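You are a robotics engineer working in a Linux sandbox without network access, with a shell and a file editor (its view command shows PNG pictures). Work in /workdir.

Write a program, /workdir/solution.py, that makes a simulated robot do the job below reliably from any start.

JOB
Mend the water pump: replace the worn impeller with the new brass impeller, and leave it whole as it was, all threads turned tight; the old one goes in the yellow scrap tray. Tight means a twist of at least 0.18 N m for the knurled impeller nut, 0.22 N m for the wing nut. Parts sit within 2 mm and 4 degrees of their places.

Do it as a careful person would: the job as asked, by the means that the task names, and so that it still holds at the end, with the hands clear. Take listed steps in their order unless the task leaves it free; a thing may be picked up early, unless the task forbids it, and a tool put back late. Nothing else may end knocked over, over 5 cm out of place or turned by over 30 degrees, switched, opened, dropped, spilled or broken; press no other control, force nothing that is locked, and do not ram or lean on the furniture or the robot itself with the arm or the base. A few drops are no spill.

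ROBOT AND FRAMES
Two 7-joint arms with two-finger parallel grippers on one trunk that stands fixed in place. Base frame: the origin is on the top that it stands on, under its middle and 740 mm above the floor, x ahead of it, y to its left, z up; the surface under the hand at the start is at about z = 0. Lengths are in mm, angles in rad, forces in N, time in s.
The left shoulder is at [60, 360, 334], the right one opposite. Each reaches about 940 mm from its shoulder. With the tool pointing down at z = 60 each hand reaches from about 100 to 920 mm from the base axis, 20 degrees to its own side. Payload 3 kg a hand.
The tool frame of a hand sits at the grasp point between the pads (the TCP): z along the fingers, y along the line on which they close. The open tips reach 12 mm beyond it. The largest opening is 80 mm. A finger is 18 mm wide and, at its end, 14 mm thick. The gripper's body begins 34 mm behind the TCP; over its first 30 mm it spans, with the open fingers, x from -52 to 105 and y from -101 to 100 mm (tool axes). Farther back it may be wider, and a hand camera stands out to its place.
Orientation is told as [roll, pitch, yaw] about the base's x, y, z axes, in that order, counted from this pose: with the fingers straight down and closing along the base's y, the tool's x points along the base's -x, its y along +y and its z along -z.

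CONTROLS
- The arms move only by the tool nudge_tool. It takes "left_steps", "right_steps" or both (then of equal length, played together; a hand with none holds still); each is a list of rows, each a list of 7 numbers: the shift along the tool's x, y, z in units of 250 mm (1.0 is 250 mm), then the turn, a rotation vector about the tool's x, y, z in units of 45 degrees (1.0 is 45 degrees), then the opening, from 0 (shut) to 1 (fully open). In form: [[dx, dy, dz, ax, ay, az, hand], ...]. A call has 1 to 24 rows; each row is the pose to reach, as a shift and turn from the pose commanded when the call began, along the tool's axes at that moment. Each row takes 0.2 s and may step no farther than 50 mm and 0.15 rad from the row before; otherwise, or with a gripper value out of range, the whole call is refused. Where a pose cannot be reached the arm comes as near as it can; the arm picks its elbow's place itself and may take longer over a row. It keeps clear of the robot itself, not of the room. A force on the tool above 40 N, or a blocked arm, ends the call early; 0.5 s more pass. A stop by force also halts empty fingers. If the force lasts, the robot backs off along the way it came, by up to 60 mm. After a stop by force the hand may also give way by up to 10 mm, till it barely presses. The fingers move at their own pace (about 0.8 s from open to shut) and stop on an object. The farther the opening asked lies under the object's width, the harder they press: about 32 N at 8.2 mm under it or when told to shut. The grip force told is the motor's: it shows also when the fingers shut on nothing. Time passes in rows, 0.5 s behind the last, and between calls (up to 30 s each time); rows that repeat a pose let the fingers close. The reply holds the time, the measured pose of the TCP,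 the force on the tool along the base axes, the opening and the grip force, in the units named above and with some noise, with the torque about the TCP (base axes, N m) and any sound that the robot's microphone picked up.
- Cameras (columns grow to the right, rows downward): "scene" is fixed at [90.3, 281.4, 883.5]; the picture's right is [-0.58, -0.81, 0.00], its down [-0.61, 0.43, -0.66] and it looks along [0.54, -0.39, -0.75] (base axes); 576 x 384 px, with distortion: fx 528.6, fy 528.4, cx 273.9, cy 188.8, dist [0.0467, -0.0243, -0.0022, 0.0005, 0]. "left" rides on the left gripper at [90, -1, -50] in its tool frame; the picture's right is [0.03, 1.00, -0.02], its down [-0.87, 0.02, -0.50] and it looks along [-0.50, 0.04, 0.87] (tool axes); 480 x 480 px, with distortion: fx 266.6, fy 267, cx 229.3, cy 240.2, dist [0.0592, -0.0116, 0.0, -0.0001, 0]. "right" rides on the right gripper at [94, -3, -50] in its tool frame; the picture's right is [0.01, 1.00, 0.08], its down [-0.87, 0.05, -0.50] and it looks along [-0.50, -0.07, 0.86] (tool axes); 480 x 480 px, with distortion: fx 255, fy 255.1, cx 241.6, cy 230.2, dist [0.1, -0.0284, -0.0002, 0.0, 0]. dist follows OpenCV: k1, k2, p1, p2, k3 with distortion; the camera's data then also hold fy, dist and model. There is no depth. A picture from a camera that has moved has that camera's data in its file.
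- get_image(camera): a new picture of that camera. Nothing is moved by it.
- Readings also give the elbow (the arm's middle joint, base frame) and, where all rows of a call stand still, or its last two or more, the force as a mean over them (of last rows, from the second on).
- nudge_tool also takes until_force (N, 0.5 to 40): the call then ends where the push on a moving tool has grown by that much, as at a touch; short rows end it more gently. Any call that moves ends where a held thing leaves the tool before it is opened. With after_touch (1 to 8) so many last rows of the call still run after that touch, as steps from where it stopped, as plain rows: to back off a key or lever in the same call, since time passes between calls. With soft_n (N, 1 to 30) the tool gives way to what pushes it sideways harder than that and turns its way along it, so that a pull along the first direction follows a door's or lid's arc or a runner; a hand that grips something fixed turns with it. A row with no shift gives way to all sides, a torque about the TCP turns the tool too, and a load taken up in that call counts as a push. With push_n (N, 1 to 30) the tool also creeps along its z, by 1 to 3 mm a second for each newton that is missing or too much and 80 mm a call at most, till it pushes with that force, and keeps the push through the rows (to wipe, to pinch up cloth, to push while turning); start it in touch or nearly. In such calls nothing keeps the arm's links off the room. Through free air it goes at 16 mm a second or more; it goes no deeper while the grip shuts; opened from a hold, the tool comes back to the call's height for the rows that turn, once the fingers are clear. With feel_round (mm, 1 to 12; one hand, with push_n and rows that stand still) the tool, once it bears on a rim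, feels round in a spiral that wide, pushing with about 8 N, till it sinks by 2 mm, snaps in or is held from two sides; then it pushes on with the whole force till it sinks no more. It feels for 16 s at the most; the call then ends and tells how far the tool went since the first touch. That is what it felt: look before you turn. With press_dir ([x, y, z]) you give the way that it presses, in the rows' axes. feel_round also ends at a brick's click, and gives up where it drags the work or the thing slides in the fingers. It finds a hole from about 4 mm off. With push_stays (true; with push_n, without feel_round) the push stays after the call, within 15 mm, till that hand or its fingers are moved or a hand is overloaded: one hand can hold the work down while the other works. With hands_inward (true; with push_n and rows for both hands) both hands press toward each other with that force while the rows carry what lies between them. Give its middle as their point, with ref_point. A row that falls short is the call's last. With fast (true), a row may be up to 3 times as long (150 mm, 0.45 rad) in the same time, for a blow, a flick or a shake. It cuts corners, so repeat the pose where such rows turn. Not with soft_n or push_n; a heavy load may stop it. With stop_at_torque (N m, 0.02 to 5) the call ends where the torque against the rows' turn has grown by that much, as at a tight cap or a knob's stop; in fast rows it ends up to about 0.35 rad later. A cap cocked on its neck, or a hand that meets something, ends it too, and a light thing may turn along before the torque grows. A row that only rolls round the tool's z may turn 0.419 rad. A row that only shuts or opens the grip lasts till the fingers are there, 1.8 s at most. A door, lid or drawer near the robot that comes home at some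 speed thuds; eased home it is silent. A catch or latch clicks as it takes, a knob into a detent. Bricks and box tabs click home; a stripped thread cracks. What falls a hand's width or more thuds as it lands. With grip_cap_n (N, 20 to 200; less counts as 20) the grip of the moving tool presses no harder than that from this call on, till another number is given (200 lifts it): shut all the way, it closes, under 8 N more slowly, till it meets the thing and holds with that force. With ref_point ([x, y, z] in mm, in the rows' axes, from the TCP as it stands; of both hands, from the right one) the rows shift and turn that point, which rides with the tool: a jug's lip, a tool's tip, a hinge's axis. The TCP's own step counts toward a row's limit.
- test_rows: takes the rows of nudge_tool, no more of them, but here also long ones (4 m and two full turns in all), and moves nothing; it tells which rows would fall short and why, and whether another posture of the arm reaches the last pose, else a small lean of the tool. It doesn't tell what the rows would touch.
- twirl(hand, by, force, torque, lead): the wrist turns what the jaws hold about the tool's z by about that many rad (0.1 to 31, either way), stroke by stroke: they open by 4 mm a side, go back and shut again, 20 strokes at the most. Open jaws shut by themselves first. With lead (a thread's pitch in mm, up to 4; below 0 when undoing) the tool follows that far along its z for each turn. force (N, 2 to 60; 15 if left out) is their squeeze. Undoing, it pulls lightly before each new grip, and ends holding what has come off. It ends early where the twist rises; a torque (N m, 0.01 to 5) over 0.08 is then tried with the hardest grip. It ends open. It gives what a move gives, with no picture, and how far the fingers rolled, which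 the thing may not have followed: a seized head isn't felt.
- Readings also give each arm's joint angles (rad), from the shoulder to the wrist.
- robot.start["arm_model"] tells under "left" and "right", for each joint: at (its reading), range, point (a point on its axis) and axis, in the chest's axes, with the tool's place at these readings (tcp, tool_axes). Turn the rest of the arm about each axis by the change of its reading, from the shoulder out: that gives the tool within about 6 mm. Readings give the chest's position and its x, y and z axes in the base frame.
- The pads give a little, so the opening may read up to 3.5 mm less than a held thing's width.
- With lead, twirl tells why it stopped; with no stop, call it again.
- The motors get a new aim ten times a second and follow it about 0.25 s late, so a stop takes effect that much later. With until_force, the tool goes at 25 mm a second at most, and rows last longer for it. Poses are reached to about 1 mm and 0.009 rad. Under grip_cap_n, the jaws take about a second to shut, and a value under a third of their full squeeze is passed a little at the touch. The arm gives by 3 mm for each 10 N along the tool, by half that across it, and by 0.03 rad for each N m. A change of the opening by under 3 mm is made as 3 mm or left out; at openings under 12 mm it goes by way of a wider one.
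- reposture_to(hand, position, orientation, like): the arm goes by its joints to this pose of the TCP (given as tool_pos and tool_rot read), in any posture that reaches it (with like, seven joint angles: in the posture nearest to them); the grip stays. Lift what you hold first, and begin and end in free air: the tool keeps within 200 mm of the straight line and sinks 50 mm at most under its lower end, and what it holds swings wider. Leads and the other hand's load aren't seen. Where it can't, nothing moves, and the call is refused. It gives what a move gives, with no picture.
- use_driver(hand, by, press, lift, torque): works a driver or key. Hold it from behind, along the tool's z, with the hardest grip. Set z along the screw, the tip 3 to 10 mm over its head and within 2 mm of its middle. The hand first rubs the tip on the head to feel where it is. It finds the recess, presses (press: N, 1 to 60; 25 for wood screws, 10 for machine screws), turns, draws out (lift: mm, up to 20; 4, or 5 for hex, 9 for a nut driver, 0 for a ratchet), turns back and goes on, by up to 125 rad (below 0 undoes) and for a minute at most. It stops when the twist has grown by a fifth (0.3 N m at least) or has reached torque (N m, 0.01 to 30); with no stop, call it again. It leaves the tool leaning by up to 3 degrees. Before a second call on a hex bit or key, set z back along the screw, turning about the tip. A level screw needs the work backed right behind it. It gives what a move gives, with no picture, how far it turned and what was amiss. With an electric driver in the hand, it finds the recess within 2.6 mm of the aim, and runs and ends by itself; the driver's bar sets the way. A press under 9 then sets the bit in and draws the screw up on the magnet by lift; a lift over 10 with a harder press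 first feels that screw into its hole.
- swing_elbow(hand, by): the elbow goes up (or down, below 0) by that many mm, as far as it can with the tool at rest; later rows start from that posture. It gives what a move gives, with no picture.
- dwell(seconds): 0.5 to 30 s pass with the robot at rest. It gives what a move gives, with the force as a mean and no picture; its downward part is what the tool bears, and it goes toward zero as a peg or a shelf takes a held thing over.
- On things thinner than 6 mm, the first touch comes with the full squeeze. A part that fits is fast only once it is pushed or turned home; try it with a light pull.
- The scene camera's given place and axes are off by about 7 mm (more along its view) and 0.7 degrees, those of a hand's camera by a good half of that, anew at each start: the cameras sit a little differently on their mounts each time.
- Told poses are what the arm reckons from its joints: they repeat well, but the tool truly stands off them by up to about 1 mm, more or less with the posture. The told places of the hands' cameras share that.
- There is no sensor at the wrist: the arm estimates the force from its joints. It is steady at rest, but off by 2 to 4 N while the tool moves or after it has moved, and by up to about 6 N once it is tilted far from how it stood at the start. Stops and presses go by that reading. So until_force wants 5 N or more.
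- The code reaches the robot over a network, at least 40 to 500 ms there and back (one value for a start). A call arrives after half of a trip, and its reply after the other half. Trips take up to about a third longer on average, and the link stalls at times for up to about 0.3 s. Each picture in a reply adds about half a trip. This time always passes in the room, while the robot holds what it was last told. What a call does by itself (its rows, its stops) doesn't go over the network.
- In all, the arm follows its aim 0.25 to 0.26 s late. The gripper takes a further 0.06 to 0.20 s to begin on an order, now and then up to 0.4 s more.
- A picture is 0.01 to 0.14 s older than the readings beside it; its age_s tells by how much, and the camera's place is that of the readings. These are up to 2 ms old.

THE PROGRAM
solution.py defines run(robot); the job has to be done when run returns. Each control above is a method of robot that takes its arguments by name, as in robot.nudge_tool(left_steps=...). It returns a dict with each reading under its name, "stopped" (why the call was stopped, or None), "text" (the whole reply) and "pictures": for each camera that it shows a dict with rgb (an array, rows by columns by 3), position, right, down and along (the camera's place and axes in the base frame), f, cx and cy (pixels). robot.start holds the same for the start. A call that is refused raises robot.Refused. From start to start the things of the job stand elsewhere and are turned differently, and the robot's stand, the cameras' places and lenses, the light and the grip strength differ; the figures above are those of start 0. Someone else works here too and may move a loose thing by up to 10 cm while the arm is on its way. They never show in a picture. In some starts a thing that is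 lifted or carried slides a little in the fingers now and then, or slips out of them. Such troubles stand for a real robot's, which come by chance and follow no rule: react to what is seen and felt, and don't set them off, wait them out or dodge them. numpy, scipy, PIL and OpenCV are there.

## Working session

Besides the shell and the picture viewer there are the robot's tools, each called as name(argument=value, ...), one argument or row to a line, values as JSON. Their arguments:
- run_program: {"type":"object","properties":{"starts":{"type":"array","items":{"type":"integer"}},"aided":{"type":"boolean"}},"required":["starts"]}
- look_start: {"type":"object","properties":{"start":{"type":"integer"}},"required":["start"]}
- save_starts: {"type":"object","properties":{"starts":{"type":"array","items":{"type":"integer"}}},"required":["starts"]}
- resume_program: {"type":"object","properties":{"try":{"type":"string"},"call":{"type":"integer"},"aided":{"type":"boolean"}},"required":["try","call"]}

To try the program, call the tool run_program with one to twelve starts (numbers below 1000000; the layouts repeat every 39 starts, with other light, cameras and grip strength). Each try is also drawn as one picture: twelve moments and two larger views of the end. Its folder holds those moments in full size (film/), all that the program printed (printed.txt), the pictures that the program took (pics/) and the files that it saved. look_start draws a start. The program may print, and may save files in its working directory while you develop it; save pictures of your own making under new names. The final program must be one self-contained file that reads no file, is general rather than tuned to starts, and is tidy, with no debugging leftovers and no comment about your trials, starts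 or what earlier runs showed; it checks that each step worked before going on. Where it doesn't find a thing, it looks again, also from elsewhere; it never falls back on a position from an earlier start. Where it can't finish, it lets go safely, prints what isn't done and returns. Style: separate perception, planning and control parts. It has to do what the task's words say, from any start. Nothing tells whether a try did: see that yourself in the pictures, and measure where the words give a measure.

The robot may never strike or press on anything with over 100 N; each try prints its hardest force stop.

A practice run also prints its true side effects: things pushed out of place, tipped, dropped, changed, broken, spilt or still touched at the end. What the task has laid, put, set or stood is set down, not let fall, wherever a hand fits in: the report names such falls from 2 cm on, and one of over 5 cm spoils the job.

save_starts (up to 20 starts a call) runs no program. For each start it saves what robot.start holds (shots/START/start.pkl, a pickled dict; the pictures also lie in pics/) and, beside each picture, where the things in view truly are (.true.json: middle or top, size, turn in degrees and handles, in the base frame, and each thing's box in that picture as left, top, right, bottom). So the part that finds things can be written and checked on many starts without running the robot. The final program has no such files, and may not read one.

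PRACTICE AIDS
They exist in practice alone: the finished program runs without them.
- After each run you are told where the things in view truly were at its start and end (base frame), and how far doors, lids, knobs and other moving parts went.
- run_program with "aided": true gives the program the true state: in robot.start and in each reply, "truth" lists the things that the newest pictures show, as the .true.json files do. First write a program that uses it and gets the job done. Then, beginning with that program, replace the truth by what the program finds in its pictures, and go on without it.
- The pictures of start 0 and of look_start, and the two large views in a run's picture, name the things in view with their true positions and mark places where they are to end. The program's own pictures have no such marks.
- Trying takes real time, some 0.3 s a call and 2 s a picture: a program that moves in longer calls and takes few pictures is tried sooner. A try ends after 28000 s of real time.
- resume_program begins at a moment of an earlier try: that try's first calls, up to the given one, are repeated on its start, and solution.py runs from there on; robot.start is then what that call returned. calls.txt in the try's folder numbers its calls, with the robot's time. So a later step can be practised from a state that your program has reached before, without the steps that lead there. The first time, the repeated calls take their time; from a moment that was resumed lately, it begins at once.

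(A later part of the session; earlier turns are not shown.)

```bash
cd /workdir; cat src/i_seek.py; cat dev/build.sh; cat dev/lg.py
```

```text
# --------------------------------------------------------------------------------------
# Control: looking for the parts
# --------------------------------------------------------------------------------------

class Seeker:
    """Moves the hand's camera about to see where a part is now."""

    def __init__(self, hand):
        self.hand, self.arm, self.plan = hand, hand.arm, hand.plan

    def look(self, target, height, roll, slant):
        arm = self.arm
        pose = arm.reach.viewpoint(target, height, roll, slant)
        with suppress(Refusal):
            arm.travel(pose, self.plan.passing_level(arm.aim, pose, None, 0))
        return arm.look()

    def look_round(self, part, place):
        """Pictures of a place from three sides, as close as suits the part."""
        views, self.arm.opening = [], WIDEST
        for roll in (2.1, 0, -2.1):
            with suppress(Refusal):
                self.hand.reach_to(self.plan.lookout(part, place, roll))
            views.append(self.arm.look())
        return views

    def look_over(self, place):
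        """Pictures of a place and its surroundings, from well above the pump."""
        self.arm.opening = WIDEST
        height = self.plan.level + CAMERA_BEHIND + 30 - place[2]
        return [self.look(place, height, roll, 0.35) for roll in np.linspace(-2.2, 2.2, 4)]

    @staticmethod
    def believe(part, score, seen, enough=SEEN):
        """Take a sighting for the part's pose if its score is good enough."""
        if score > enough:
            part.position, part.axes, part.lost = seen.position, seen.axes, False
        return score > enough

    def see_tray(self):
        """Look for the tray round its last place, and from higher up if it is not seen."""
        plan, place = self.plan, self.plan.tray.position
        for height, rolls in ((110, (-0.9, 0.9)), (170, (2.1, 0, -2.1))):
            views = [self.look(place, plan.level + height, roll, 0.12) for roll in rolls]
            tray = find_tray(views, plan.bench, place, 200)
            if tray:
                plan.tray = tray
                return
        raise Setback("the scrap tray is not in sight")

    def see_spot(self, spot):
        """Look at a place before it is used, in case the brass impeller now stands there."""
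        plan, spare = self.plan, self.plan.parts[-1]
        seen = find_spare(self.look_round(spare, spot), plan.pump, plan.bench, plan.tray)
        if seen:
            spare.position, spare.axes = seen.position, seen.axes

    def see_on_pump(self, part):
        """Look at the part's seat from two sides; True if it is there."""
        roll = math.copysign(1.3, self.arm.reach.roll(self.arm.aim))
        height = self.plan.level + CAMERA_BEHIND - part.seat[2]
        slant = math.atan2(CAMERA_AHEAD, height)
        views = [self.look(part.seat, height, roll * side, slant) for side in (1, -1)]
        return self.believe(part, *locate_on_seat(views, part))

    def see_on_bench(self, part, goal):
        """Look closely from where the hand would take the part; True if it stands there."""
        arm, plan = self.arm, self.plan
        beside = np.linalg.norm(arm.aim[:3] - part.position) < 80
        pose = arm.aim if beside else plan.grasp(part, goal)
        if pose is None:
            return self.believe(part, *self.inspect(part, part.middle), FOUND)
        arm.opening = opening_for(part)
        self.hand.reach_to(changed(pose, z=part.position[2] + part.kind.height + part.kind.radius / 2 + 42))
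        arm.grip(WIDEST)
        ground = plan.bench.under(part.position)
        return self.believe(part, *locate_standing([arm.look()], part, ground, plan.tray))

    def inspect(self, part, middle):
        """Look at a place from three sides; return the part's score and pose there."""
        plan, views = self.plan, self.look_round(part, middle)
        ground = middle - UP * part.height / 2
        if ground[2] > plan.bench.z + 60:
            standing = locate_on_seat(views, part)
        else:
            for view in views:
                view.hide(plan.pump.body())
            standing = locate_standing(views, part, plan.bench.under(ground), plan.tray)
        lying = locate_lying(views, part, ground, (-4, 0, 4))
        score, seen = standing if standing[0] > lying[0] - 0.06 else lying
        views_differ = np.ptp([view.position for view in views], axis=0).max() > 70
        return score * (views_differ and plan.has_room(part, seen)), seen

    def scan(self, part, centre, views):
        """Possible poses of a part round a place, by the pictures of it; the likeliest come first."""
        plan = self.plan
        bench, top = plan.hiding_places(part, centre)
        guesses = guess_lying(views, part, top, (-6, 0, 6) if part.kind.thread else range(-18, 19, 6))
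        for view in views:
            view.hide(plan.pump.body())
        guesses += guess_lying(views, part, bench, (0,))
        odds = [(score - apart(guess.position, part.position) / 1000, guess) for score, guess in guesses
                if score > GLIMPSED and plan.has_room(part, guess)]
        return [guess for _, guess in best_first(odds)]

    def glimpses(self, part):
        """Yield likely poses of a part, ever farther from where it last was, and then the doubtful ones."""
        start, doubtful = self.plan.bench.under(part.position), []
        looks = [(centre, self.look_over) for centre in self.plan.search_centres(start)]
        if all(apart(centre, start) > 100 for centre, _ in looks):
            looks.insert(0, (start, partial(self.look_round, part)))
        for centre, look in looks:
            guesses = self.scan(part, centre, look(centre))
            yield from guesses[:4]
            doubtful += guesses[4:]
        yield from sorted(doubtful, key=lambda guess: apart(guess.position, start))[:30]

    def hunt(self, part):
        """Search the bench and the top of the pump, with a close look at each glimpse of the part."""
        sightings, inspected = [(0, part)], []
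        for guess in self.glimpses(part):
            if all(apart(guess.middle, place) > 15 for place in inspected):
                inspected.append(guess.middle)
                score, seen = self.inspect(part, guess.middle)
                doubt = 0 if self.plan.in_the_open(part, seen) else CHANCE_FIT
                if self.believe(part, score, seen, FOUND + doubt if part.kind.thread else FOUND):
                    return
                sightings.append((score - doubt, seen))
        if not self.believe(part, *best_first(sightings)[0]):
            raise GiveUp(f"the {part.name} was not found")

    def find(self, part, goal_for):
        """Look where a part should be, and search for it if it is not there."""
        if not part.lost:
            seen = self.see_on_pump(part) if part.on_pump else self.see_on_bench(part, goal_for(part))
            part.lost = not seen
        if part.lost:
            self.hunt(part)


#!/bin/bash
cd /workdir
if [ "$1" = final ]; then cat src/*.py > solution.py; else cat src/*.py dev/debug.py $1 > solution.py; fi
python3 -m py_compile solution.py && wc -l solution.py
python3 dev/names.py
"""python3 dev/lg.py RUNDIR [from to] : compact call log"""
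import sys,pickle,glob,numpy as np
from scipy.spatial.transform import Rotation
np.set_printoptions(suppress=True,precision=1,linewidth=250)
def records(d):
    if not d.startswith('/'): d=glob.glob('/workdir/runs/'+d)[0]
    out=[]
    with open(d+'/log.pkl','rb') as f:
        while 1:
            try: out.append(pickle.load(f))
            except Exception: return out
NAMES={'first wing nut':'wing nut','second wing nut':'wing nut','cover':'pump inlet cover','knurled nut':'knurled impeller nut','worn impeller':'worn impeller','brass impeller':'new brass impeller'}
def tr(truth,name,p):
    ts=[t for t in truth or [] if t['name']==NAMES.get(name,name)]
    return min(ts,key=lambda t:np.linalg.norm(np.array(t['centre'])-p)) if ts else None
def foot(t): return np.r_[t['centre'][:2],t['foot_top_z'][0]]
def extra(rep): return [x[:150] for x in rep.get('text','').split('\n') if x and not x.startswith(('left_','right_','chest','time_s','stops so far')) and 'joints allow' not in x]
def lines(R):
    truth=None
    for r in R:
        if r['kind']=='call':
            rep=r['rep']; truth=rep.get('truth',truth); s=r['side']
            if r['name']=='get_image': yield r['n'],'pic',f"{r['n']} PIC {'/'.join(r['stack'])}"; continue
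            if s is None: continue
            p=np.array(rep[s+'_tool_pos']); h=''
            if r['held']:
                t=tr(truth,r['held'],p)
                if t: h=f"HELD {(t['centre']-p)@Rotation.from_euler('xyz',rep[s+'_tool_rot']).as_matrix()@np.diag([-1,1,-1.])} tilt {t['tilt']}"
            elif 'spin' in r['stack'] or 'screw_tight' in r['stack']:
                ts=[t for t in truth or [] if 'nut' in t['name']]
                if ts: t=min(ts,key=lambda t:np.linalg.norm(np.array(t['centre'])-p)); h=f"nut {t['centre']} y{t['yaw']} t{t['tilt']}"
            yield r['n'],('stop' if extra(rep) else 'call'),f"{r['n']} t{rep['time_s']:.0f} {'/'.join(r['stack'][-3:])} {p} {' '.join('%.3f'%a for a in rep[s+'_tool_rot'])} F{np.array(rep[s+'_force']).round()} Mz{rep[s+'_moment'][2]} w{rep[s+'_width']} g{rep[s+'_finger_force']:.0f} {h} {' | '.join(x.replace('the force on the tool changed by as much as was asked','TOUCH').split('; the commanded')[0] for x in extra(rep))}"
        elif r['kind']=='print': yield r['n'],'print',f"{r['n']} PRINT {r['text']}"
        elif r['kind']=='see':
            res=r['result']
            if r['name'].startswith('locate') and res and res[1]:
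                sc,p=res; t=tr(truth,p['name'],p['position']); per=60 if 'impeller' in p['name'] else 180
                h={'cover':46.2,'worn impeller':26.1,'brass impeller':26.1}.get(p['name'],20)*p['scale']/2
                e=f"err {p['position']+p['axes'][:,2]*h-t['centre']} dyaw {(np.degrees(np.arctan2(p['axes'][1,0],p['axes'][0,0]))-t['yaw']+per/2)%per-per/2:.1f} tilt {np.degrees(np.arccos(min(1,p['axes'][2,2]))):.0f}/{t['tilt']}" if t else ''
                yield r['n'],'see',f"{r['n']} SEE {r['stack'][-1]} {r['name'][7:]} {p['name']} {sc:.2f} {p['position']} rise {(p['position']-p['seat'])[2]:.1f} {e}"
            else: yield r['n'],'see',f"{r['n']} SEE {r['name']} {res}"
if __name__=='__main__':
    a=sys.argv; R=records(a[1])
    if len(a)>3:
        for n,k,l in lines(R):
            if int(a[2])<=n<=int(a[3]): print(l)
    else:
        for n,k,l in lines(R):
            if k in (a[2].split(',') if len(a)>2 else ('see','print','stop')): print(l)
```

```bash
cd /workdir; cat src/e_planning.py
```

```text
# --------------------------------------------------------------------------------------
# Planning
# --------------------------------------------------------------------------------------

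IMPOSSIBLE = 1000.0
TIP_LENGTH, FINGER_WIDTH, WIDEST = 12.0, 18.0, 80.0
CAMERA_AHEAD, CAMERA_BEHIND = 90.0, 50.0
HAND_RADIUS, HEADROOM = 125.0, 40.0
TRUNK = (0, 0)

# The underside of the hand as balls, in the tool's frame: body, plug, camera and wrist.
BALL = 10.0
HAND_BALLS = np.array([(x, y, z) for x in (-12, 12) for y in np.linspace(-91, 91, 11) for z in (-44, -85)]
                      + [(-42, y, z) for y in (-18, 0, 18) for z in (-55, -95)]
                      + [(x, y, -48) for x in (35, 57, 79, 100) for y in (-13, 13)]
                      + [42 * heading(k * PI / 5) + z * UP for k in range(10) for z in (-120, -170)])
FINGER_BALLS = ((7, 2), (10, -18), (22, -20))   # outward from the pad, and along the tool

# How far the hand can tip about its closing line, low over the bench; above 0 the camera sinks.
PITCHES = np.linspace(-0.85, 0.4, 11)


def pitched_pose(tips, yaw, pitch):
    """Hand pose that is straight over a point and has its finger tips as high as that."""
    height = TIP_LENGTH * math.cos(pitch) + FINGER_WIDTH / 2 * abs(math.sin(pitch))
    return np.array([*tips + height * UP, *pitch * heading(yaw - PI / 2)[:2], yaw])


def opening_for(part):
    return part.width + 15


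def working_level(pump):
    """Height that clears the pump; it is greater near the trunk, where the arm dips as it swerves."""
    return pump.at(0, 0, PUMP_TOP)[2] + HEADROOM + 28 * (apart(pump.position, TRUNK) < 350)


def unrest(tilt):
    """How badly a tilt suits for letting a part go: nearly upright is best, flat on its side next."""
    return np.where(tilt < 0.78, tilt, 0.9 + np.abs(tilt - 1.5))


def cheapest(options, complaint):
    """The best of options that each begin with their cost."""
    cost, *choice = min(options, key=lambda option: option[0])
    if cost >= IMPOSSIBLE:
        raise Setback(complaint)
    return choice


class Reach:
    """What one arm can reach. A pose's roll is its yaw, counted from the middle of the wrist's range."""
    SHORTEST, LONGEST = 215.0, 713.0    # from the shoulder to the wrist
    EASIEST, FARTHEST = 600.0, 880.0    # from the shoulder to a thing on the bench, as seen from above
    UPPER_ARM, FOREARM, FOREARM_CRANK = 326.6, 392.8, 0.212
    WRIST_BEHIND, WRIST_ASIDE = 207.0, 88.0
    ROLL, LEAN = 2.35, 0.9

    def __init__(self, start, side):
        chest, axes = np.array(start["chest position"]), np.array(start["chest axes"])
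        model = start["arm_model"][side]
        self.rest, self.hinges = np.array(model["at"]), model["axis"] @ axes
        self.pivots = chest + model["point"] @ axes
        self.tool = chest + model["tcp"] @ axes, (model["tool_axes"] @ axes).T
        self.shoulder = self.pivots[1]
        self.wall_side = np.array([0, np.sign(self.shoulder[1]), 0])    # the elbow must not go there
        self.handedness = np.sign(self.hinges[0, 2])
        self.roll_middle = -self.handedness * np.mean(model["range"][6])

    def tool_at(self, joints):
        position, axes = self.tool
        turns = turn(self.hinges * (joints - self.rest)[:, None])
        for pivot, rotation in zip(self.pivots[::-1], turns[::-1]):
            position, axes = pivot + rotation @ (position - pivot), rotation @ axes
        return position, axes

    def posture(self, pose):
        """Joint angles for a pose that have the elbow straight up, between shoulder and wrist."""
        def miss(joints):
            position, axes = self.tool_at(joints)
            return np.r_[(position - pose[:3]) / 200, (axes - hand_axes(pose)).ravel(), joints[2]]

        swing, roll = self.handedness * np.array([self.bearing(pose), self.bearing(pose) - pose[5]])
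        return least_squares(miss, [swing, 0.3, 0, 1.8, 0, 1.0, roll], max_nfev=30).x

    def effort(self, places):
        """How far the places lie from the arm's easiest reach."""
        return np.abs(apart(places, self.shoulder) - self.EASIEST)

    def bearing(self, position):
        return yaw_of(position[:3] - self.shoulder)

    def middle_yaw(self, position):
        return self.bearing(position) + self.roll_middle

    def roll(self, pose):
        return pose[5] - self.middle_yaw(pose)

    def wrist(self, pose):
        """The wrist's place, counted from the shoulder."""
        back = -hand_axes(pose)[:, 2]
        flange = pose[:3] + self.WRIST_BEHIND * back - self.shoulder
        across = flange - (flange @ back) * back
        return flange - self.WRIST_ASIDE * across / np.linalg.norm(across)

    def slopes(self, wrist):
        """How steeply the upper arm rises to the elbow, and the forearm falls to the wrist."""
        span = np.linalg.norm(wrist)
        rise = math.asin(wrist[2] / span)
        return (angle_between(span, self.UPPER_ARM, self.FOREARM) + rise,
                angle_between(span, self.FOREARM, self.UPPER_ARM) - rise + self.FOREARM_CRANK)

    def overreach(self, pose):
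        """1 if the wrist is too far from the shoulder, -1 if it is too near, else 0."""
        x, y, z = wrist = self.wrist(pose)
        jut = self.UPPER_ARM * min(math.cos(self.slopes(wrist)[0]), 0) * heading(yaw_of(wrist))
        if math.hypot(x, y, max(z, 0)) < self.SHORTEST or jut @ self.wall_side > 40:
            return -1
        return int(math.hypot(x, y, z) > self.LONGEST)

    def drags_elbow(self, pose):
        """Whether the hand leans sideways on so straight a wrist that the elbow swings out."""
        wrist = self.wrist(pose)
        outward, sideways, _ = -hand_axes(pose)[:, 2] @ yawed(yaw_of(wrist))
        bend = math.acos(-outward) - self.slopes(wrist)[1]
        return bend < -0.2 or abs(sideways) > 0.12 + 0.8 * max(bend, 0)

    def allows(self, pose):
        return not (abs(self.roll(pose)) > self.ROLL + 0.1 or self.overreach(pose)
                    or self.overreach(changed(pose, rise=20)) or self.drags_elbow(pose))

    def leaned(self, pose):
        """The pose, with the fingers tipped outward or inward as far as it takes to reach it."""
        pose, outward = np.array(pose, float), heading(self.bearing(pose) - PI / 2)[:2]
        for _ in range(60):
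            way = self.overreach(pose)
            if not way or way * pose[3:5] @ outward > self.LEAN:
                break
            pose[3:5] += 0.01 * way * outward
        return pose

    def raised(self, pose, level):
        return self.leaned(changed(pose, z=max(pose[2], level)))

    def yaws(self, position, yaw, period):
        """All yaws that the wrist can take there and that differ from yaw by whole periods."""
        middle = self.middle_yaw(position)
        lowest = middle - self.ROLL
        return np.arange(lowest + (yaw - lowest) % period, middle + self.ROLL, period)

    def detour(self, start, end):
        """Poses on the way at which the hand turns, if it would else pass close by the trunk."""
        way = np.linspace(start, end, 9)
        if apart(way, TRUNK).min() > 165:
            return []
        position = 210 * heading(yaw_of(way[4])) + way[4, 2] * UP
        return [self.leaned(upright_pose(position, self.middle_yaw(position) + self.roll(pose)))
                for pose in (start, end)]

    def viewpoint(self, target, height, roll, slant, tilt=0.0):
        """Pose that has the camera at a height over the target, which it sees at a slant."""
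        yaw = self.middle_yaw(target) + roll
        pose = np.array([0, 0, 0, *tilt * heading(yaw + PI / 2)[:2], yaw])
        camera = target + height * (UP + math.tan(slant) * heading(yaw + PI))
        pose[:3] = camera - hand_axes(pose) @ (CAMERA_AHEAD, 0, -CAMERA_BEHIND)
        return self.leaned(pose)


@dataclass
class Hold:
    """How a part sits in the hand: its foot and axes in the tool's frame."""
    position: np.ndarray
    axes: np.ndarray

    @classmethod
    def of(cls, part, pose):
        axes = hand_axes(pose)
        return cls((part.position - pose[:3]) @ axes, axes.T @ part.axes)

    def hand_for(self, position, axes, yaw_near):
        tool = axes @ self.axes.T
        return hand_pose(position - tool @ self.position, tool, yaw_near)

    def part_at(self, part, pose):
        axes = hand_axes(pose)
        return replace(part, position=pose[:3] + axes @ self.position, axes=axes @ self.axes)


ANY_YAW = np.arange(24) * PI / 12


@dataclass
class Goal:
    """Where a part's foot is to go, and the yaws that it may have there."""
    position: np.ndarray
    yaws: np.ndarray

    def nearest_yaw(self, yaw):
        return yaw if self.yaws is ANY_YAW else self.yaws[np.abs(wrap(self.yaws - yaw)).argmin()]


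class Planner:
    """Chooses places and hand poses that keep clear of all that is known on the bench.

    Obstacles are upright cylinders, called discs: (x, y, radius, height of the top).
    """

    def __init__(self, reach, pump, bench, tray, parts):
        self.reach, self.pump, self.bench, self.tray, self.parts = reach, pump, bench, tray, parts
        self.level = working_level(pump)
        self.shunned = []   # hand poses that have led to trouble

    def robot_discs(self):
        x, y, z = self.reach.shoulder
        return [(*TRUNK, 30, 900), (*TRUNK, 55, 100), (x, y, 90, z + 100), (x, -y, 145, z + 100)]

    def pump_discs(self):
        """Body, shaft and outlet; lugs and studs; base plate."""
        discs = [(0, 0, 58, COVER.seat), (0, 0, 4, SHAFT_TOP), (-18, -75, 15, 143), (-18, -100, 20, 146)]
        for x in (-STUD_OFFSET, STUD_OFFSET):
            discs += [(x, 0, 13, COVER.seat), (x, 0, 4, STUD_TOP)]
        discs += [(x, y, 24, 14) for x in (-56, -19, 19, 56) for y in (-56, -19, 19, 56)]
        return [(*self.pump.at(x, y, 0)[:2], radius * self.pump.scale, self.pump.at(x, y, top)[2])
                for x, y, radius, top in discs]

    @staticmethod
    def part_discs(part):
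        return [(*(part.position + part.axes[:, 0] * x * part.scale)[:2], radius * part.scale,
                 part.position[2] + height * part.scale) for x, radius, height in part.kind.discs]

    def tray_discs(self):
        walls = repeated(4, line((0.49, -0.49, 0), (0.49, 0.49, 0), 14))
        points = placed(walls, self.tray.position, yawed(self.tray.yaw), self.tray.side)[:, 0]
        return [(x, y, 4, z + TRAY_RIM + 3) for x, y, z in points]

    def obstacles(self, but):
        loose = [disc for part in self.parts if part is not but for disc in self.part_discs(part)]
        fixed = self.robot_discs() + self.pump_discs() + self.tray_discs()
        return np.concatenate([fixed + loose, self.bench.leaflet])

    def has_room(self, part, seen):
        """False if a part was seen where something else is."""
        if not part.kind.thread and seen.rise > -4:
            return True
        obstacles = self.obstacles(part)
        inside = apart(obstacles, seen.middle) < obstacles[:, 2] - 5
        return not (inside & (obstacles[:, 3] > seen.middle[2])).any()

    def in_the_open(self, part, seen):
        obstacles = self.obstacles(part)
        return min(self.bench.room(seen.middle), (apart(obstacles, seen.middle) - obstacles[:, 2]).min()) > 10

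    def clearance(self, pose, opening, obstacles):
        """Smallest gap between the hand, coming down to the pose, and the obstacles."""
        fingers = [(0, side * (opening / 2 + y), z) for side in (-1, 1) for y, z in FINGER_BALLS]
        axes, obstacles = hand_axes(pose), obstacles[apart(obstacles, pose) < 300]
        wrist = -180 * axes[:, 2] - Reach.WRIST_ASIDE * heading(self.reach.bearing(pose))
        centres = pose[:3] + np.vstack([np.vstack([HAND_BALLS, fingers]) @ axes.T, wrist])
        beside = apart(centres[:, None], obstacles) - obstacles[:, 2]
        gaps = np.maximum(beside, centres[:, 2:] - obstacles[:, 3]).min(1, initial=np.inf)
        return min(gaps[:-1].min() - BALL, gaps[-1] - 65)

    def strain(self, pose, opening, obstacles):
        """Cost of a pose, from the wrist's roll, the lean and the nearness of any obstacles."""
        if not self.reach.allows(pose):
            return np.inf
        gap = np.inf if obstacles is None else self.clearance(pose, opening, obstacles)
        nearness = 0.2 * max(0, 25 - gap) ** 2 + IMPOSSIBLE * (gap < 0)
        failures = sum(apart(pose, bad) < 25 and abs(pose[5] - bad[5]) < 0.3 for bad in self.shunned)
        return self.reach.roll(pose) ** 2 + 60 * np.linalg.norm(pose[3:5]) + nearness + 100 * failures ** 2

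    def highest_near(self, start, end, discs, distance):
        """Top of the discs near the hand's way, whether it goes straight or round the shoulder."""
        straight = np.linspace(start[:3], end[:3], 15) - self.reach.shoulder
        stretch = apart(straight, (0, 0))
        curved = straight * (np.linspace(stretch[0], stretch[-1], 15) / stretch)[:, None]
        way = self.reach.shoulder + np.vstack([straight, curved])
        near = apart(way[:, None], discs).min(0) < discs[:, 2] + distance
        return discs[near, 3].max(initial=self.bench.z)

    def passing_level(self, start, end, load, hang):
        """Height for going from pose to pose; a load is kept low where nothing tall is near."""
        lean = max(np.linalg.norm(pose[3:5]) for pose in (start, end))
        top = self.highest_near(start, end, self.obstacles(load), HAND_RADIUS * (1 + lean))
        level = top + HEADROOM if load and top < self.bench.z + 60 else self.level
        return max(level + max(0, hang - 25, 60 * lean - 15),
                   self.highest_near(start, end, self.bench.leaflet, HAND_RADIUS) - 15)

    def placing(self, part, hold, goal):
        """Cost and hand pose for putting a held part at its goal."""
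        obstacles = self.obstacles(part) if apart(goal.position, part.seat) else None
        middle = self.reach.middle_yaw(goal.position)
        poses = [hold.hand_for(goal.position, yawed(yaw), middle) for yaw in goal.yaws]
        costs = [self.strain(pose, opening_for(part), obstacles) for pose in poses]
        return min(costs), poses[int(np.argmin(costs))]

    def grasp(self, part, goal):
        """Hand pose for taking a standing part so that it can be put at its goal, or None."""
        obstacles, options = None if part.on_pump else self.obstacles(part), []
        for yaw in self.reach.yaws(part.position, part.yaw, PI / 12):
            askew = abs(wrap(yaw - part.yaw, PI))
            if part.toppled or part.kind is WING_NUT and askew > 0.55:
                continue
            for pitch in np.arange(-12, 11) * 0.04:
                pose = pitched_pose(part.position + part.kind.tips * part.scale * UP, yaw, pitch)
                cost = self.strain(pose, opening_for(part), obstacles)
                options.append((cost + {WING_NUT: 40, COVER: 10}.get(part.kind, 0) * askew, pose))
        best_cost, best = IMPOSSIBLE, None
        for cost, pose in sorted(options, key=lambda option: option[0]):
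            if cost < best_cost:
                cost += self.placing(part, Hold.of(part, pose), goal)[0]
            if cost < best_cost:
                best_cost, best = cost, pose
        return best

    def rough_grasp(self, part):
        """Hand pose and opening for taking a part however it lies, so as to set it more upright."""
        points, obstacles, options = part.outline()[:, 0], self.obstacles(part), []
        handle = points[part.kind.outline[:, 0, 2] > part.kind.tips - 4]
        obstacles = obstacles[obstacles[:, 3] > part.middle[2] + 10]
        for yaw in self.reach.yaws(part.position, yaw_of(part.axes[:, 2 if part.toppled else 0]), PI / 12):
            closing = heading(yaw + PI / 2)
            ends = np.array([outermost(handle, closing), outermost(handle, -closing)])
            opening = np.ptp(handle @ closing) + 10
            askew = np.linalg.norm(np.cross(ends[0] - ends[1], closing)) / opening
            tips = np.array([*ends.mean(0)[:2], max(points[:, 2].min(), ends[:, 2].min() - 10)])
            for pitch in PITCHES:
                to_edge = np.sign(pitch) * np.clip(9 - 13 * abs(pitch), -3, 3.5) * heading(yaw)
                pose = pitched_pose(tips + to_edge, yaw, pitch)
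                ups = turn(np.outer(pitch - PITCHES, closing)) @ part.axes[:, 2]
                tilts = np.arccos(np.clip(ups[:, 2], -1, 0.99))
                cost = 60 * askew + 200 * unrest(tilts).min() + self.strain(pose, opening, obstacles)
                options.append((cost, pose, opening))
        return cheapest(options, f"the hand cannot get at the {part.name}")

    def righting(self, part, hold):
        """Hand pose for putting a held part on a free spot, as upright as the hand can."""
        obstacles, options = self.obstacles(part), []
        for spot in self.free_spots(part, 6):
            for yaw in self.reach.yaws(spot, 0, PI / 12):
                strains = [self.strain(pitched_pose(spot, yaw, pitch), 55, obstacles) for pitch in PITCHES]
                no_new_grip = np.mean(np.array(strains) >= IMPOSSIBLE)
                for pitch in PITCHES:
                    pose = pitched_pose(spot, yaw, pitch)
                    there = hold.part_at(part, pose)
                    pose[2] += spot[2] - min(spot[2], there.position[2], there.outline()[:, 0, 2].min())
                    askew = abs(wrap(there.yaw - self.pump.yaw, PI)) * (part.kind is COVER)
                    cost = 300 * unrest(there.tilt) * (1 + no_new_grip) + 30 * askew
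                    options.append((cost + self.strain(pose, 55, obstacles), pose))
        return cheapest(options, f"the hand cannot put the {part.name} down")[0]

    def lookout(self, part, place, roll):
        """The lowest pose, clear of everything, from which the camera sees a part at a place."""
        obstacles = self.obstacles(part)
        for height in np.arange(105 + part.kind.radius, 400, 15):
            pose = self.reach.viewpoint(place, height, roll, math.atan2(CAMERA_AHEAD - 15, height))
            if pose[2] > self.level or self.clearance(pose, WIDEST, obstacles) > 20:
                break
        return pose

    def search_centres(self, start):
        """Places on the bench to search from, nearest to the start first, all clear of the walls."""
        spots = grid(self.bench.under(start), 700, 20).reshape(-1, 3)
        tall = self.bench.leaflet[self.bench.leaflet[:, 3] > self.bench.z + 150]
        spots = spots[(self.bench.room(spots) > 30) & (self.reach.effort(spots) < 180)]
        spots = spots[(apart(spots[:, None], tall).min(1, initial=np.inf) > 170)
                      & ((spots - self.pump.position) @ heading(self.pump.yaw + PI / 2) > -130)]
        return spots[peaks(-apart(spots, start), spots, 170, 7)]

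    def hiding_places(self, part, centre):
        """Places on the bench round a centre, and on top of the pump, where a part may have landed."""
        bench = self.bench.round_about(centre, 230)
        bench = bench[apart(bench, self.reach.shoulder) < Reach.FARTHEST]
        others = np.array([disc for other in self.parts if other is not part and not other.on_pump
                           for disc in self.part_discs(other)] + [(*self.pump.position[:2], 50, 0)])
        closed = any(other.kind is COVER and other.on_pump and other is not part for other in self.parts)
        height, radius = (151, 78) if closed else (131, 42) if part.kind.thread else (148, 60)
        top = grid(self.pump.at(0, 0, height), radius * part.scale, 4).reshape(-1, 3)
        return (bench[(apart(bench[:, None], others) > others[:, 2]).all(1)],
                top[apart(top, self.pump.position) < radius * part.scale])

    def risk_of_loss(self, spots, things):
        """Cost of spots from which a nut that slips may bounce off the bench or land on something."""
        depth = self.bench.depth(spots, -self.reach.wall_side)
        ways = np.linspace(spots, self.pump.position, 20)
        wide = things[(things[:, 2] > 35) & (apart(things, self.pump.position) > 50)]
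        over_something = self.tray.holds(ways) | (apart(ways[:, :, None], wide) < wide[:, 2] + 10).any(2)
        return 50 * np.exp(-depth / 60) + 5 * over_something.any(0)

    def free_spots(self, part, count):
        """The best places on the bench that have room round them and are within easy reach."""
        spots = grid(self.pump.position, 500, 10).reshape(-1, 3)
        spots = spots[(self.bench.room(spots) > 20) & ~self.tray.holds(spots)]
        things = self.obstacles(part)
        for cover in self.parts:
            if cover.kind is COVER and cover.on_pump and cover is not part:
                parked = replace(cover, position=self.free_spots(cover, 1)[0])
                things = np.vstack([things, self.part_discs(parked)])
        gaps, edges = [], []
        for x, radius, _ in part.kind.discs:
            centres = spots + heading(self.pump.yaw) * x * part.scale
            gaps.append((apart(centres[:, None], things) - things[:, 2]).min(1) - radius * part.scale)
            edges.append(self.bench.room(centres) - radius * part.scale)
        gap, edge = np.min(gaps, 0), np.min(edges, 0)
        hand_room, arm_room = ((apart(spots[:, None], tall) - tall[:, 2]).min(1)
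                               for tall in (things[things[:, 3] > self.bench.z + top] for top in (45, 250)))
        stretch = apart(spots, self.reach.shoulder)
        lacks = [(35 - gap) / 3, (70 - edge) / 8, (125 - hand_room) / 10, (130 - arm_room) / 8,
                 (stretch - 720) / 10, (380 - stretch) / 15]
        cost = sum(np.maximum(lack, 0) ** 2 for lack in lacks) + apart(spots, self.pump.position) / 50
        cost += sum(20 * (apart(spots, bad) < 60) for bad in self.shunned)
        if part.kind.thread:
            cost += self.risk_of_loss(spots, things)
        behind_trunk = apart(np.linspace(spots, self.reach.shoulder, 12), TRUNK).min(0) < 115
        cost[(gap < 5) | (edge < 10) | (stretch > 785) | (stretch < 200) | behind_trunk] = np.inf
        if not np.isfinite(cost).any():
            raise GiveUp(f"there is no room on the bench for the {part.name}")
        return spots[peaks(-cost, spots, 50, count)]

    def parking(self, part):
        """Goal on the bench for a part that is to go back on later."""
        square = np.array([part.yaw + wrap(self.pump.yaw - part.yaw, PI)])
        return Goal(self.free_spots(part, 1)[0], square if part.kind is COVER else ANY_YAW)

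    def rests(self, part):
        return not part.toppled and part.position[2] < self.bench.z + TRAY_FLOOR + 3

    def parked(self, part):
        return self.rests(part) and not self.tray.holds(part.position)

    def scrapped(self, part):
        return self.rests(part) and self.tray.holds(part.position)

    def scrapping(self, part):
        """Goal in the tray: its middle, or its far side if the middle is too near the shoulder."""
        play = self.tray.side / 2 - part.kind.radius * part.scale - 12
        outward = np.clip(310 - apart(self.tray.position, self.reach.shoulder), 0, play)
        shift = outward * heading(self.reach.bearing(self.tray.position))
        return Goal(self.tray.position + shift + TRAY_FLOOR * UP, ANY_YAW)

    def seating(self, part):
        """Goal on the pump: the part's seat, or the top of its thread."""
        if part.kind.thread:
            return Goal(part.seat + part.kind.thread * part.scale * UP, ANY_YAW)
        period = 2 * PI if part.kind is COVER else part.kind.period
        return Goal(part.seat, self.pump.yaw + np.arange(0, 2 * PI - 0.01, period))
```

```bash
cd /workdir; cat src/f_control.py src/g_survey.py src/h_hand.py
```

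```text
# --------------------------------------------------------------------------------------
# Control: one arm
# --------------------------------------------------------------------------------------

BUMP, BRUSH, TOUCH = 14.0, 10.0, 7.0    # forces, in N, at which a move stops
SHUT, THINNEST = 0.0, 3.0               # openings


def stations(start, end, stride, swing):
    """Poses from start to end, in steps that a row may take."""
    span = end - start
    shift, lean, roll = np.linalg.norm(span[:3]), np.linalg.norm(span[3:5]), abs(span[5])
    count = max(shift / stride, (lean + roll) / min(swing, 0.14))
    if lean < 1e-9:
        count = min(count, max(shift / min(stride, 0.8), roll / swing))
    count = max(1, math.ceil(count))
    return [start + span * (k + 1) / count for k in range(count)]


class Arm:
    """Moves one hand by absolute poses, and keeps its last readings."""

    def __init__(self, robot, side):
        self.robot, self.side, self.reply = robot, side, robot.start
        self.reach = Reach(robot.start, side)
        self.mount = np.zeros(6)    # the error of the camera's told place and axes
        self.aim, self.opening = self.pose, self.width  # as last commanded
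        self.elbow_astray = False
        self.first_bearing = self.reach.bearing(self.aim)

    def reading(self, name):
        return np.array(self.reply[f"{self.side}_{name}"], float)

    @property
    def pose(self):
        position = self.reading("tool_pos")
        axes = Rotation.from_euler("xyz", self.reading("tool_rot")).as_matrix() @ FINGERS_DOWN
        return hand_pose(position, axes, self.reach.middle_yaw(position))

    @property
    def width(self):
        return float(self.reading("width"))

    @property
    def twist(self):
        return self.reading("moment")[2]

    def command(self, control, **arguments):
        """Call one of the robot's controls; False if it was stopped."""
        try:
            self.reply = control(**arguments)
        except self.robot.Refused as refusal:
            raise Refusal(f"the arm refused a move ({refusal})") from None
        sideways = heading(self.reach.bearing(self.pose) + PI / 2)
        self.elbow_astray |= abs((self.reading("elbow") - self.reach.shoulder) @ sideways) > 70
        emptied = "left the tool" in str(self.reply["stopped"]) or self.reading("finger_force") < 5
        if emptied and self.opening == SHUT:
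            self.aim = self.pose
            raise Setback("the part slipped out of the fingers")
        return not self.reply["stopped"]

    def play(self, poses, **options):
        """Run through the poses; False if the arm was stopped or fell short on the way."""
        for first in range(0, len(poses), 24):
            batch, axes = poses[first:first + 24], hand_axes(self.aim)
            rows = [np.r_[(pose[:3] - self.aim[:3]) @ axes / 250,
                          Rotation.from_matrix(axes.T @ hand_axes(pose)).as_rotvec() / (PI / 4),
                          np.clip(self.opening / WIDEST, 0, 1)].tolist() for pose in batch]
            ran = self.command(self.robot.nudge_tool, **{f"{self.side}_steps": rows}, **options)
            exact = ran and "push_n" not in options and "out of reach" not in self.reply["text"]
            self.aim = batch[-1] if exact else self.pose
            if not ran or np.linalg.norm((self.aim - batch[-1])[:3]) > 4:
                return False
        return True

    def go(self, *poses, stride=45.0, swing=0.4, **options):
        """Go straight from pose to pose; False if the hand did not get there."""
        path = [self.aim]
        for pose in poses:
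            path += stations(path[-1], pose, stride, swing)
        return self.play(path[1:], **options)

    def insist(self, *poses, **options):
        """Like go, but not getting there is a setback."""
        if self.go(*poses, **options):
            return
        raise Setback("the arm met something") if self.reply["stopped"] else Refusal("the arm fell short")

    def grip(self, opening):
        self.opening = opening
        self.play([self.aim])

    def reposture(self, pose, joints):
        orientation = Rotation.from_matrix(hand_axes(pose) @ FINGERS_DOWN).as_euler("xyz")
        ran = self.command(self.robot.reposture_to, hand=self.side, position=pose[:3].tolist(),
                           orientation=orientation.tolist(), like=joints.tolist())
        self.aim, self.elbow_astray = pose if ran else self.pose, not ran
        return ran

    def swing_to(self, pose, halvings=2):
        """Move by the joints, so that the elbow stays up and away from the walls; go back if stopped."""
        start, joints = self.aim, self.reading("joint angles")
        try:
            ran = self.reposture(pose, self.reach.posture(pose))
        except Refusal:
            if not halvings:
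                raise
            self.swing_to(self.reach.leaned((start + pose) / 2), halvings - 1)
            return self.swing_to(pose, halvings - 1)
        if not ran:
            self.reposture(start, joints)
            raise Setback("the arm met something")

    def cross(self, end):
        """Go to a pose through free air; a held part is turned first and then carried straight."""
        start = self.aim
        if self.opening != SHUT and (self.elbow_astray or np.linalg.norm(end[:3] - start[:3]) > 25):
            return self.swing_to(end)
        roll = self.reach.roll(end) - self.reach.roll(start)
        if self.elbow_astray or abs(roll) > 0.2:
            self.swing_to(changed(start, yaw=start[5] + roll))
        self.insist(end)

    def travel(self, pose, level, free_down_to=np.inf):
        """Up to a safe level, across, and down again while feeling for obstacles."""
        start, end = self.reach.raised(self.aim, level), self.reach.raised(pose, level)
        if start[2] > self.aim[2] + 2 or self.opening > self.width + 3:
            self.insist(start, stride=25)
        for stage in (*self.reach.detour(start, end), end):
            self.cross(stage)
        if max(pose[2], free_down_to) < level - 30:
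            self.insist(self.reach.leaned(changed(pose, z=max(pose[2], free_down_to))), stride=20)
        if pose[2] < self.aim[2]:
            self.insist(pose, stride=20, until_force=BUMP)

    def settle(self, pose):
        """Come down to a pose in stages, each making up for the error of the one before."""
        for height in (8, 4, 0):
            self.insist(changed(pose, rise=height), stride=5, until_force=BRUSH)
            if height:
                self.aim = self.aim + 0.7 * (self.pose - self.aim)

    def lower(self, pose):
        """Go down gently to a touch or a little past the pose; return the height left over it."""
        self.go(changed(pose, rise=-4), stride=1.5, until_force=TOUCH)
        return self.pose[2] - pose[2]

    def feel_in(self):
        """Feel round for the hole and push the held part down into it."""
        down = (-UP @ hand_axes(self.aim)).tolist()
        self.play([self.aim] * 3, push_n=8, feel_round=4, press_dir=down)

    def unload_twist(self, opening):
        """Open the fingers and return the clockwise twist that they were giving."""
        loaded = self.twist
        self.grip(opening)
        return loaded - self.twist

    def look(self):
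        view = View(self.robot.get_image(camera=self.side)["pictures"][self.side])
        view.correct(self.mount)
        view.hide_fingers(self.pose, self.width)
        return view

    def fold_away(self, work):
        """Draw the hand up and in, and turn it aside if the work is that near."""
        for bearing in self.first_bearing + np.sign(self.reach.shoulder[1]) * np.arange(0, 1.5, 0.1):
            position = self.reach.shoulder + 260 * heading(bearing) + 245 * UP
            if apart(position, work) > 350:
                break
        self.swing_to(upright_pose(position, bearing))


# --------------------------------------------------------------------------------------
# Control: the survey
# --------------------------------------------------------------------------------------

class Survey:
    """Finds the pump, chooses the arm to work with, and looks over the bench."""
    SHIFTS = np.array([(0, 0, 0), (60, 90, 0), (-70, 50, 0)])   # each round looks from elsewhere

    def __init__(self, robot):
        self.robot = robot
        self.arms = [Arm(robot, side) for side in ("left", "right")]
        self.arm = None
        self.level = 380.0
        self.shifts = iter(self.SHIFTS)

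    def choose_arm(self, *places):
        """Take the arm that reaches the places best, and get the other out of its way."""
        arm, idle = sorted(self.arms, key=lambda arm: arm.reach.effort(places).max())
        if arm is not self.arm:
            idle.fold_away(places[0])
        self.arm = arm
        arm.opening = WIDEST

    def look(self, target, height, roll, slant, tilt=0.0):
        with suppress(Refusal):
            self.arm.travel(self.arm.reach.viewpoint(target, height, roll, slant, tilt), self.level)
        return self.arm.look()

    def find_pump(self):
        """Look closely at the likeliest places, one after the other, till the pump is seen."""
        views = [View(picture) for picture in self.robot.start["pictures"].values()]
        tried = []
        while len(tried) < 8:
            spot = next(spot for spot in pump_candidates(views, 30)
                        if all(apart(spot, other) > 50 for other in tried))
            tried.append(spot)
            self.choose_arm(spot)
            for roll in (-self.arm.reach.roll_middle, self.arm.reach.roll_middle):
                views.append(self.look(spot + PUMP_TOP * UP, 240, roll, 0.35))
                pump = sight_pump(views[-1], spot)
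                if pump:
                    return pump
            views.append(View(self.robot.get_image(camera="scene")["pictures"]["scene"]))
        raise GiveUp("the pump was not found")

    def circle(self, pump):
        """Look at the pump from all round; measure it and the hand's camera."""
        arm = self.arm
        way = np.sign(arm.reach.roll_middle)
        middle = max(np.linalg.norm(pump.position) - 150, 275) * heading(yaw_of(pump.position))
        middle += yawed(pump.yaw) @ next(self.shifts)
        self.level = 330.0
        wide = [self.look(middle, height, way * roll, slant, tilt) for roll, (height, slant, tilt)
                in zip(np.linspace(-2.2, 2.2, 6), 3 * [(380, 0.52, 0), (415, 0.07, 0.45)])]
        pump, mount = measure_pump(wide, pump, arm.mount)
        self.level = working_level(pump)
        close = [self.look(pump.at(0, 0, PUMP_TOP), height, way * roll, slant) for roll, (height, slant)
                 in zip(np.linspace(2.2, -2.2, 4), 2 * [(120, 0.55), (95, 0.7)])]
        pump, arm.mount = measure_pump(wide + close, pump, mount)
        return pump, wide, close

    def map_out(self):
        """Measure the pump, map the bench and find the loose things; return a planner for them."""
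        pump = self.find_pump()
        self.choose_arm(pump.at(-STUD_OFFSET, 0, 0), pump.at(STUD_OFFSET, 0, 0))
        pump, wide, close = self.circle(pump)
        self.arm.reach.wall_side = heading(pump.yaw - PI / 2)
        bench = Bench(wide + close, pump)
        tray = find_tray(wide, bench, pump.position, 600)
        if not tray:
            raise Setback("the scrap tray is not in sight")
        spare = find_spare(wide, pump, bench, tray)
        if not spare:
            raise Setback("the brass impeller is not in sight")
        bench.add_top(tray.holds(bench.places) | (apart(bench.places, spare.position) < 50))
        return Planner(self.arm.reach, pump, bench, tray, [*pump.parts(), spare])

    def recover(self):
        if self.arm:
            self.arm.go(self.arm.reach.raised(self.arm.aim, self.level), stride=15)


# --------------------------------------------------------------------------------------
# Control: taking, carrying and putting down
# --------------------------------------------------------------------------------------

class Hand:
    """Moves among the things on the bench, and knows what it holds and how."""

    def __init__(self, arm, plan):
        self.arm, self.plan = arm, plan
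        self.held = self.hold = self.target = None

    def reach_to(self, pose, hang=TIP_LENGTH):
        """Bring the hand to a pose, passing over everything unless it is nearly there."""
        arm, plan, self.target = self.arm, self.plan, pose
        pose = arm.reach.leaned(pose)
        if apart(arm.aim, pose) < 20 and abs(arm.aim[5] - pose[5]) < 0.15:
            arm.insist(arm.reach.raised(pose, arm.aim[2]), pose, stride=20, until_force=BUMP)
        else:
            free_down_to = plan.bench.z + 75 + hang if apart(pose, plan.pump.position) > 170 else np.inf
            arm.travel(pose, plan.passing_level(arm.aim, pose, self.held, hang), free_down_to)

    def seize(self, part, narrowest, widest):
        """Shut the fingers on a part and lift it a little."""
        arm, grasp = self.arm, self.arm.aim
        arm.grip(SHUT)
        if not narrowest < arm.width < widest:
            part.lost = not part.on_pump
            raise Setback(f"the fingers missed the {part.name}")
        self.held, self.hold = part, Hold.of(part, arm.pose)
        if not arm.go(changed(grasp, rise=8), stride=1.6, until_force=BUMP):
            arm.go(grasp)
            self.held = self.hold = None
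            raise Setback(f"the {part.name} does not come away")

    def take(self, part, grasp):
        """Take a standing part, and draw it off its stud or shaft."""
        arm = self.arm
        arm.opening = opening_for(part)
        self.reach_to(changed(grasp, rise=(part.kind.height - part.kind.tips) * part.scale + 8))
        arm.settle(grasp)
        self.seize(part, 0.8 * part.width, 1.2 * part.width)
        self.hold.position[1] = 0   # the pads have centred it
        if part.on_pump:
            arm.insist(changed(grasp, rise=20 if part.kind.thread else 48), stride=5, until_force=BUMP)

    def bring_out(self, part):
        """Take a part that has toppled or lies awkwardly, and put it down in the open."""
        arm = self.arm
        grasp, arm.opening = self.plan.rough_grasp(part)
        self.reach_to(changed(grasp, rise=30))
        part.lost = True
        arm.lower(grasp)
        self.seize(part, THINNEST, WIDEST)
        self.put_aside()

    def put_aside(self):
        pose = self.plan.righting(self.held, self.hold)
        self.reach_to(changed(pose, rise=15), self.held.kind.height)
        self.arm.lower(pose)
        self.release()

    def check_hold(self):
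        """See how the part sits in the fingers now."""
        pose = self.arm.pose
        score, seen = locate_in_hand(self.arm.look(), self.hold.part_at(self.held, pose))
        if score > SEEN:
            self.hold = Hold.of(seen, pose)

    def height_over(self, goal):
        self.check_hold()
        return self.hold.part_at(self.held, self.arm.pose).position[2] - goal.position[2]

    def carry(self, goal, clear):
        """Bring the held part to a height over its goal; return the hand's pose at the goal."""
        part = self.held
        cost, pose = self.plan.placing(part, self.hold, goal)
        if cost >= IMPOSSIBLE:
            self.put_aside()
            raise Setback(f"the {part.name} needs another grip")
        self.reach_to(changed(pose, rise=clear + 14), self.hold.position[2])
        self.check_hold()
        yaw = goal.nearest_yaw(self.hold.part_at(part, pose).yaw)
        pose = self.hold.hand_for(goal.position, yawed(yaw), pose[5])
        self.arm.settle(changed(pose, rise=clear))
        return pose

    def set_down(self, goal):
        """Stand the held part on the bench or in the tray."""
        pose = self.carry(goal, 5)
        if self.arm.lower(pose) > 4 and self.height_over(goal) > 4:
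            raise Setback(f"something lies under the {self.held.name}")
        self.release()

    def put_on(self, goal):
        """Put the held part over its studs or shaft."""
        arm, part, kind = self.arm, self.held, self.held.kind
        depth = (kind.entry - kind.seat - kind.thread) * part.scale
        slack = min(0.45 * depth, 3.5)
        pose = self.carry(goal, depth + 3)
        if arm.lower(pose) > slack:
            arm.feel_in()
            if self.height_over(goal) > slack:
                raise Setback(f"the {part.name} does not go on")
        self.release()

    def part_with(self, fallen):
        """Note where the held part has left the fingers."""
        part, there = self.held, self.hold.part_at(self.held, self.arm.pose)
        part.position, part.axes, part.fallen = there.position, yawed(there.yaw), fallen
        part.lost |= fallen
        self.held = self.hold = None

    def release(self):
        self.part_with(fallen=False)
        self.arm.grip(self.arm.width + 12)
        self.arm.go(changed(self.arm.aim, rise=25), stride=7)

    def recover(self):
        """Find out whether the hand still holds its part, and get it clear."""
        arm = self.arm
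        if self.held:
            arm.grip(SHUT)
        if self.held and arm.width < THINNEST:
            self.part_with(fallen=True)
        elif self.target is not None:
            self.plan.shunned.append(self.target)
        self.target = None
        if not self.held:
            arm.grip(max(arm.opening, arm.width + 12))
        arm.go(arm.reach.raised(arm.aim, self.plan.level), stride=15)
        if self.held and self.held.lost:
            self.put_aside()

    def withdraw(self):
        """Put down whatever the hand still holds, and lift it clear."""
        if self.held:
            with suppress(Setback, GiveUp):
                self.put_aside()
        if self.held:
            self.arm.lower(changed(self.arm.aim, z=self.plan.bench.z + TIP_LENGTH))
            self.release()
        self.arm.insist(self.arm.reach.raised(self.arm.aim, self.plan.level + 60), stride=15)
        return True
```

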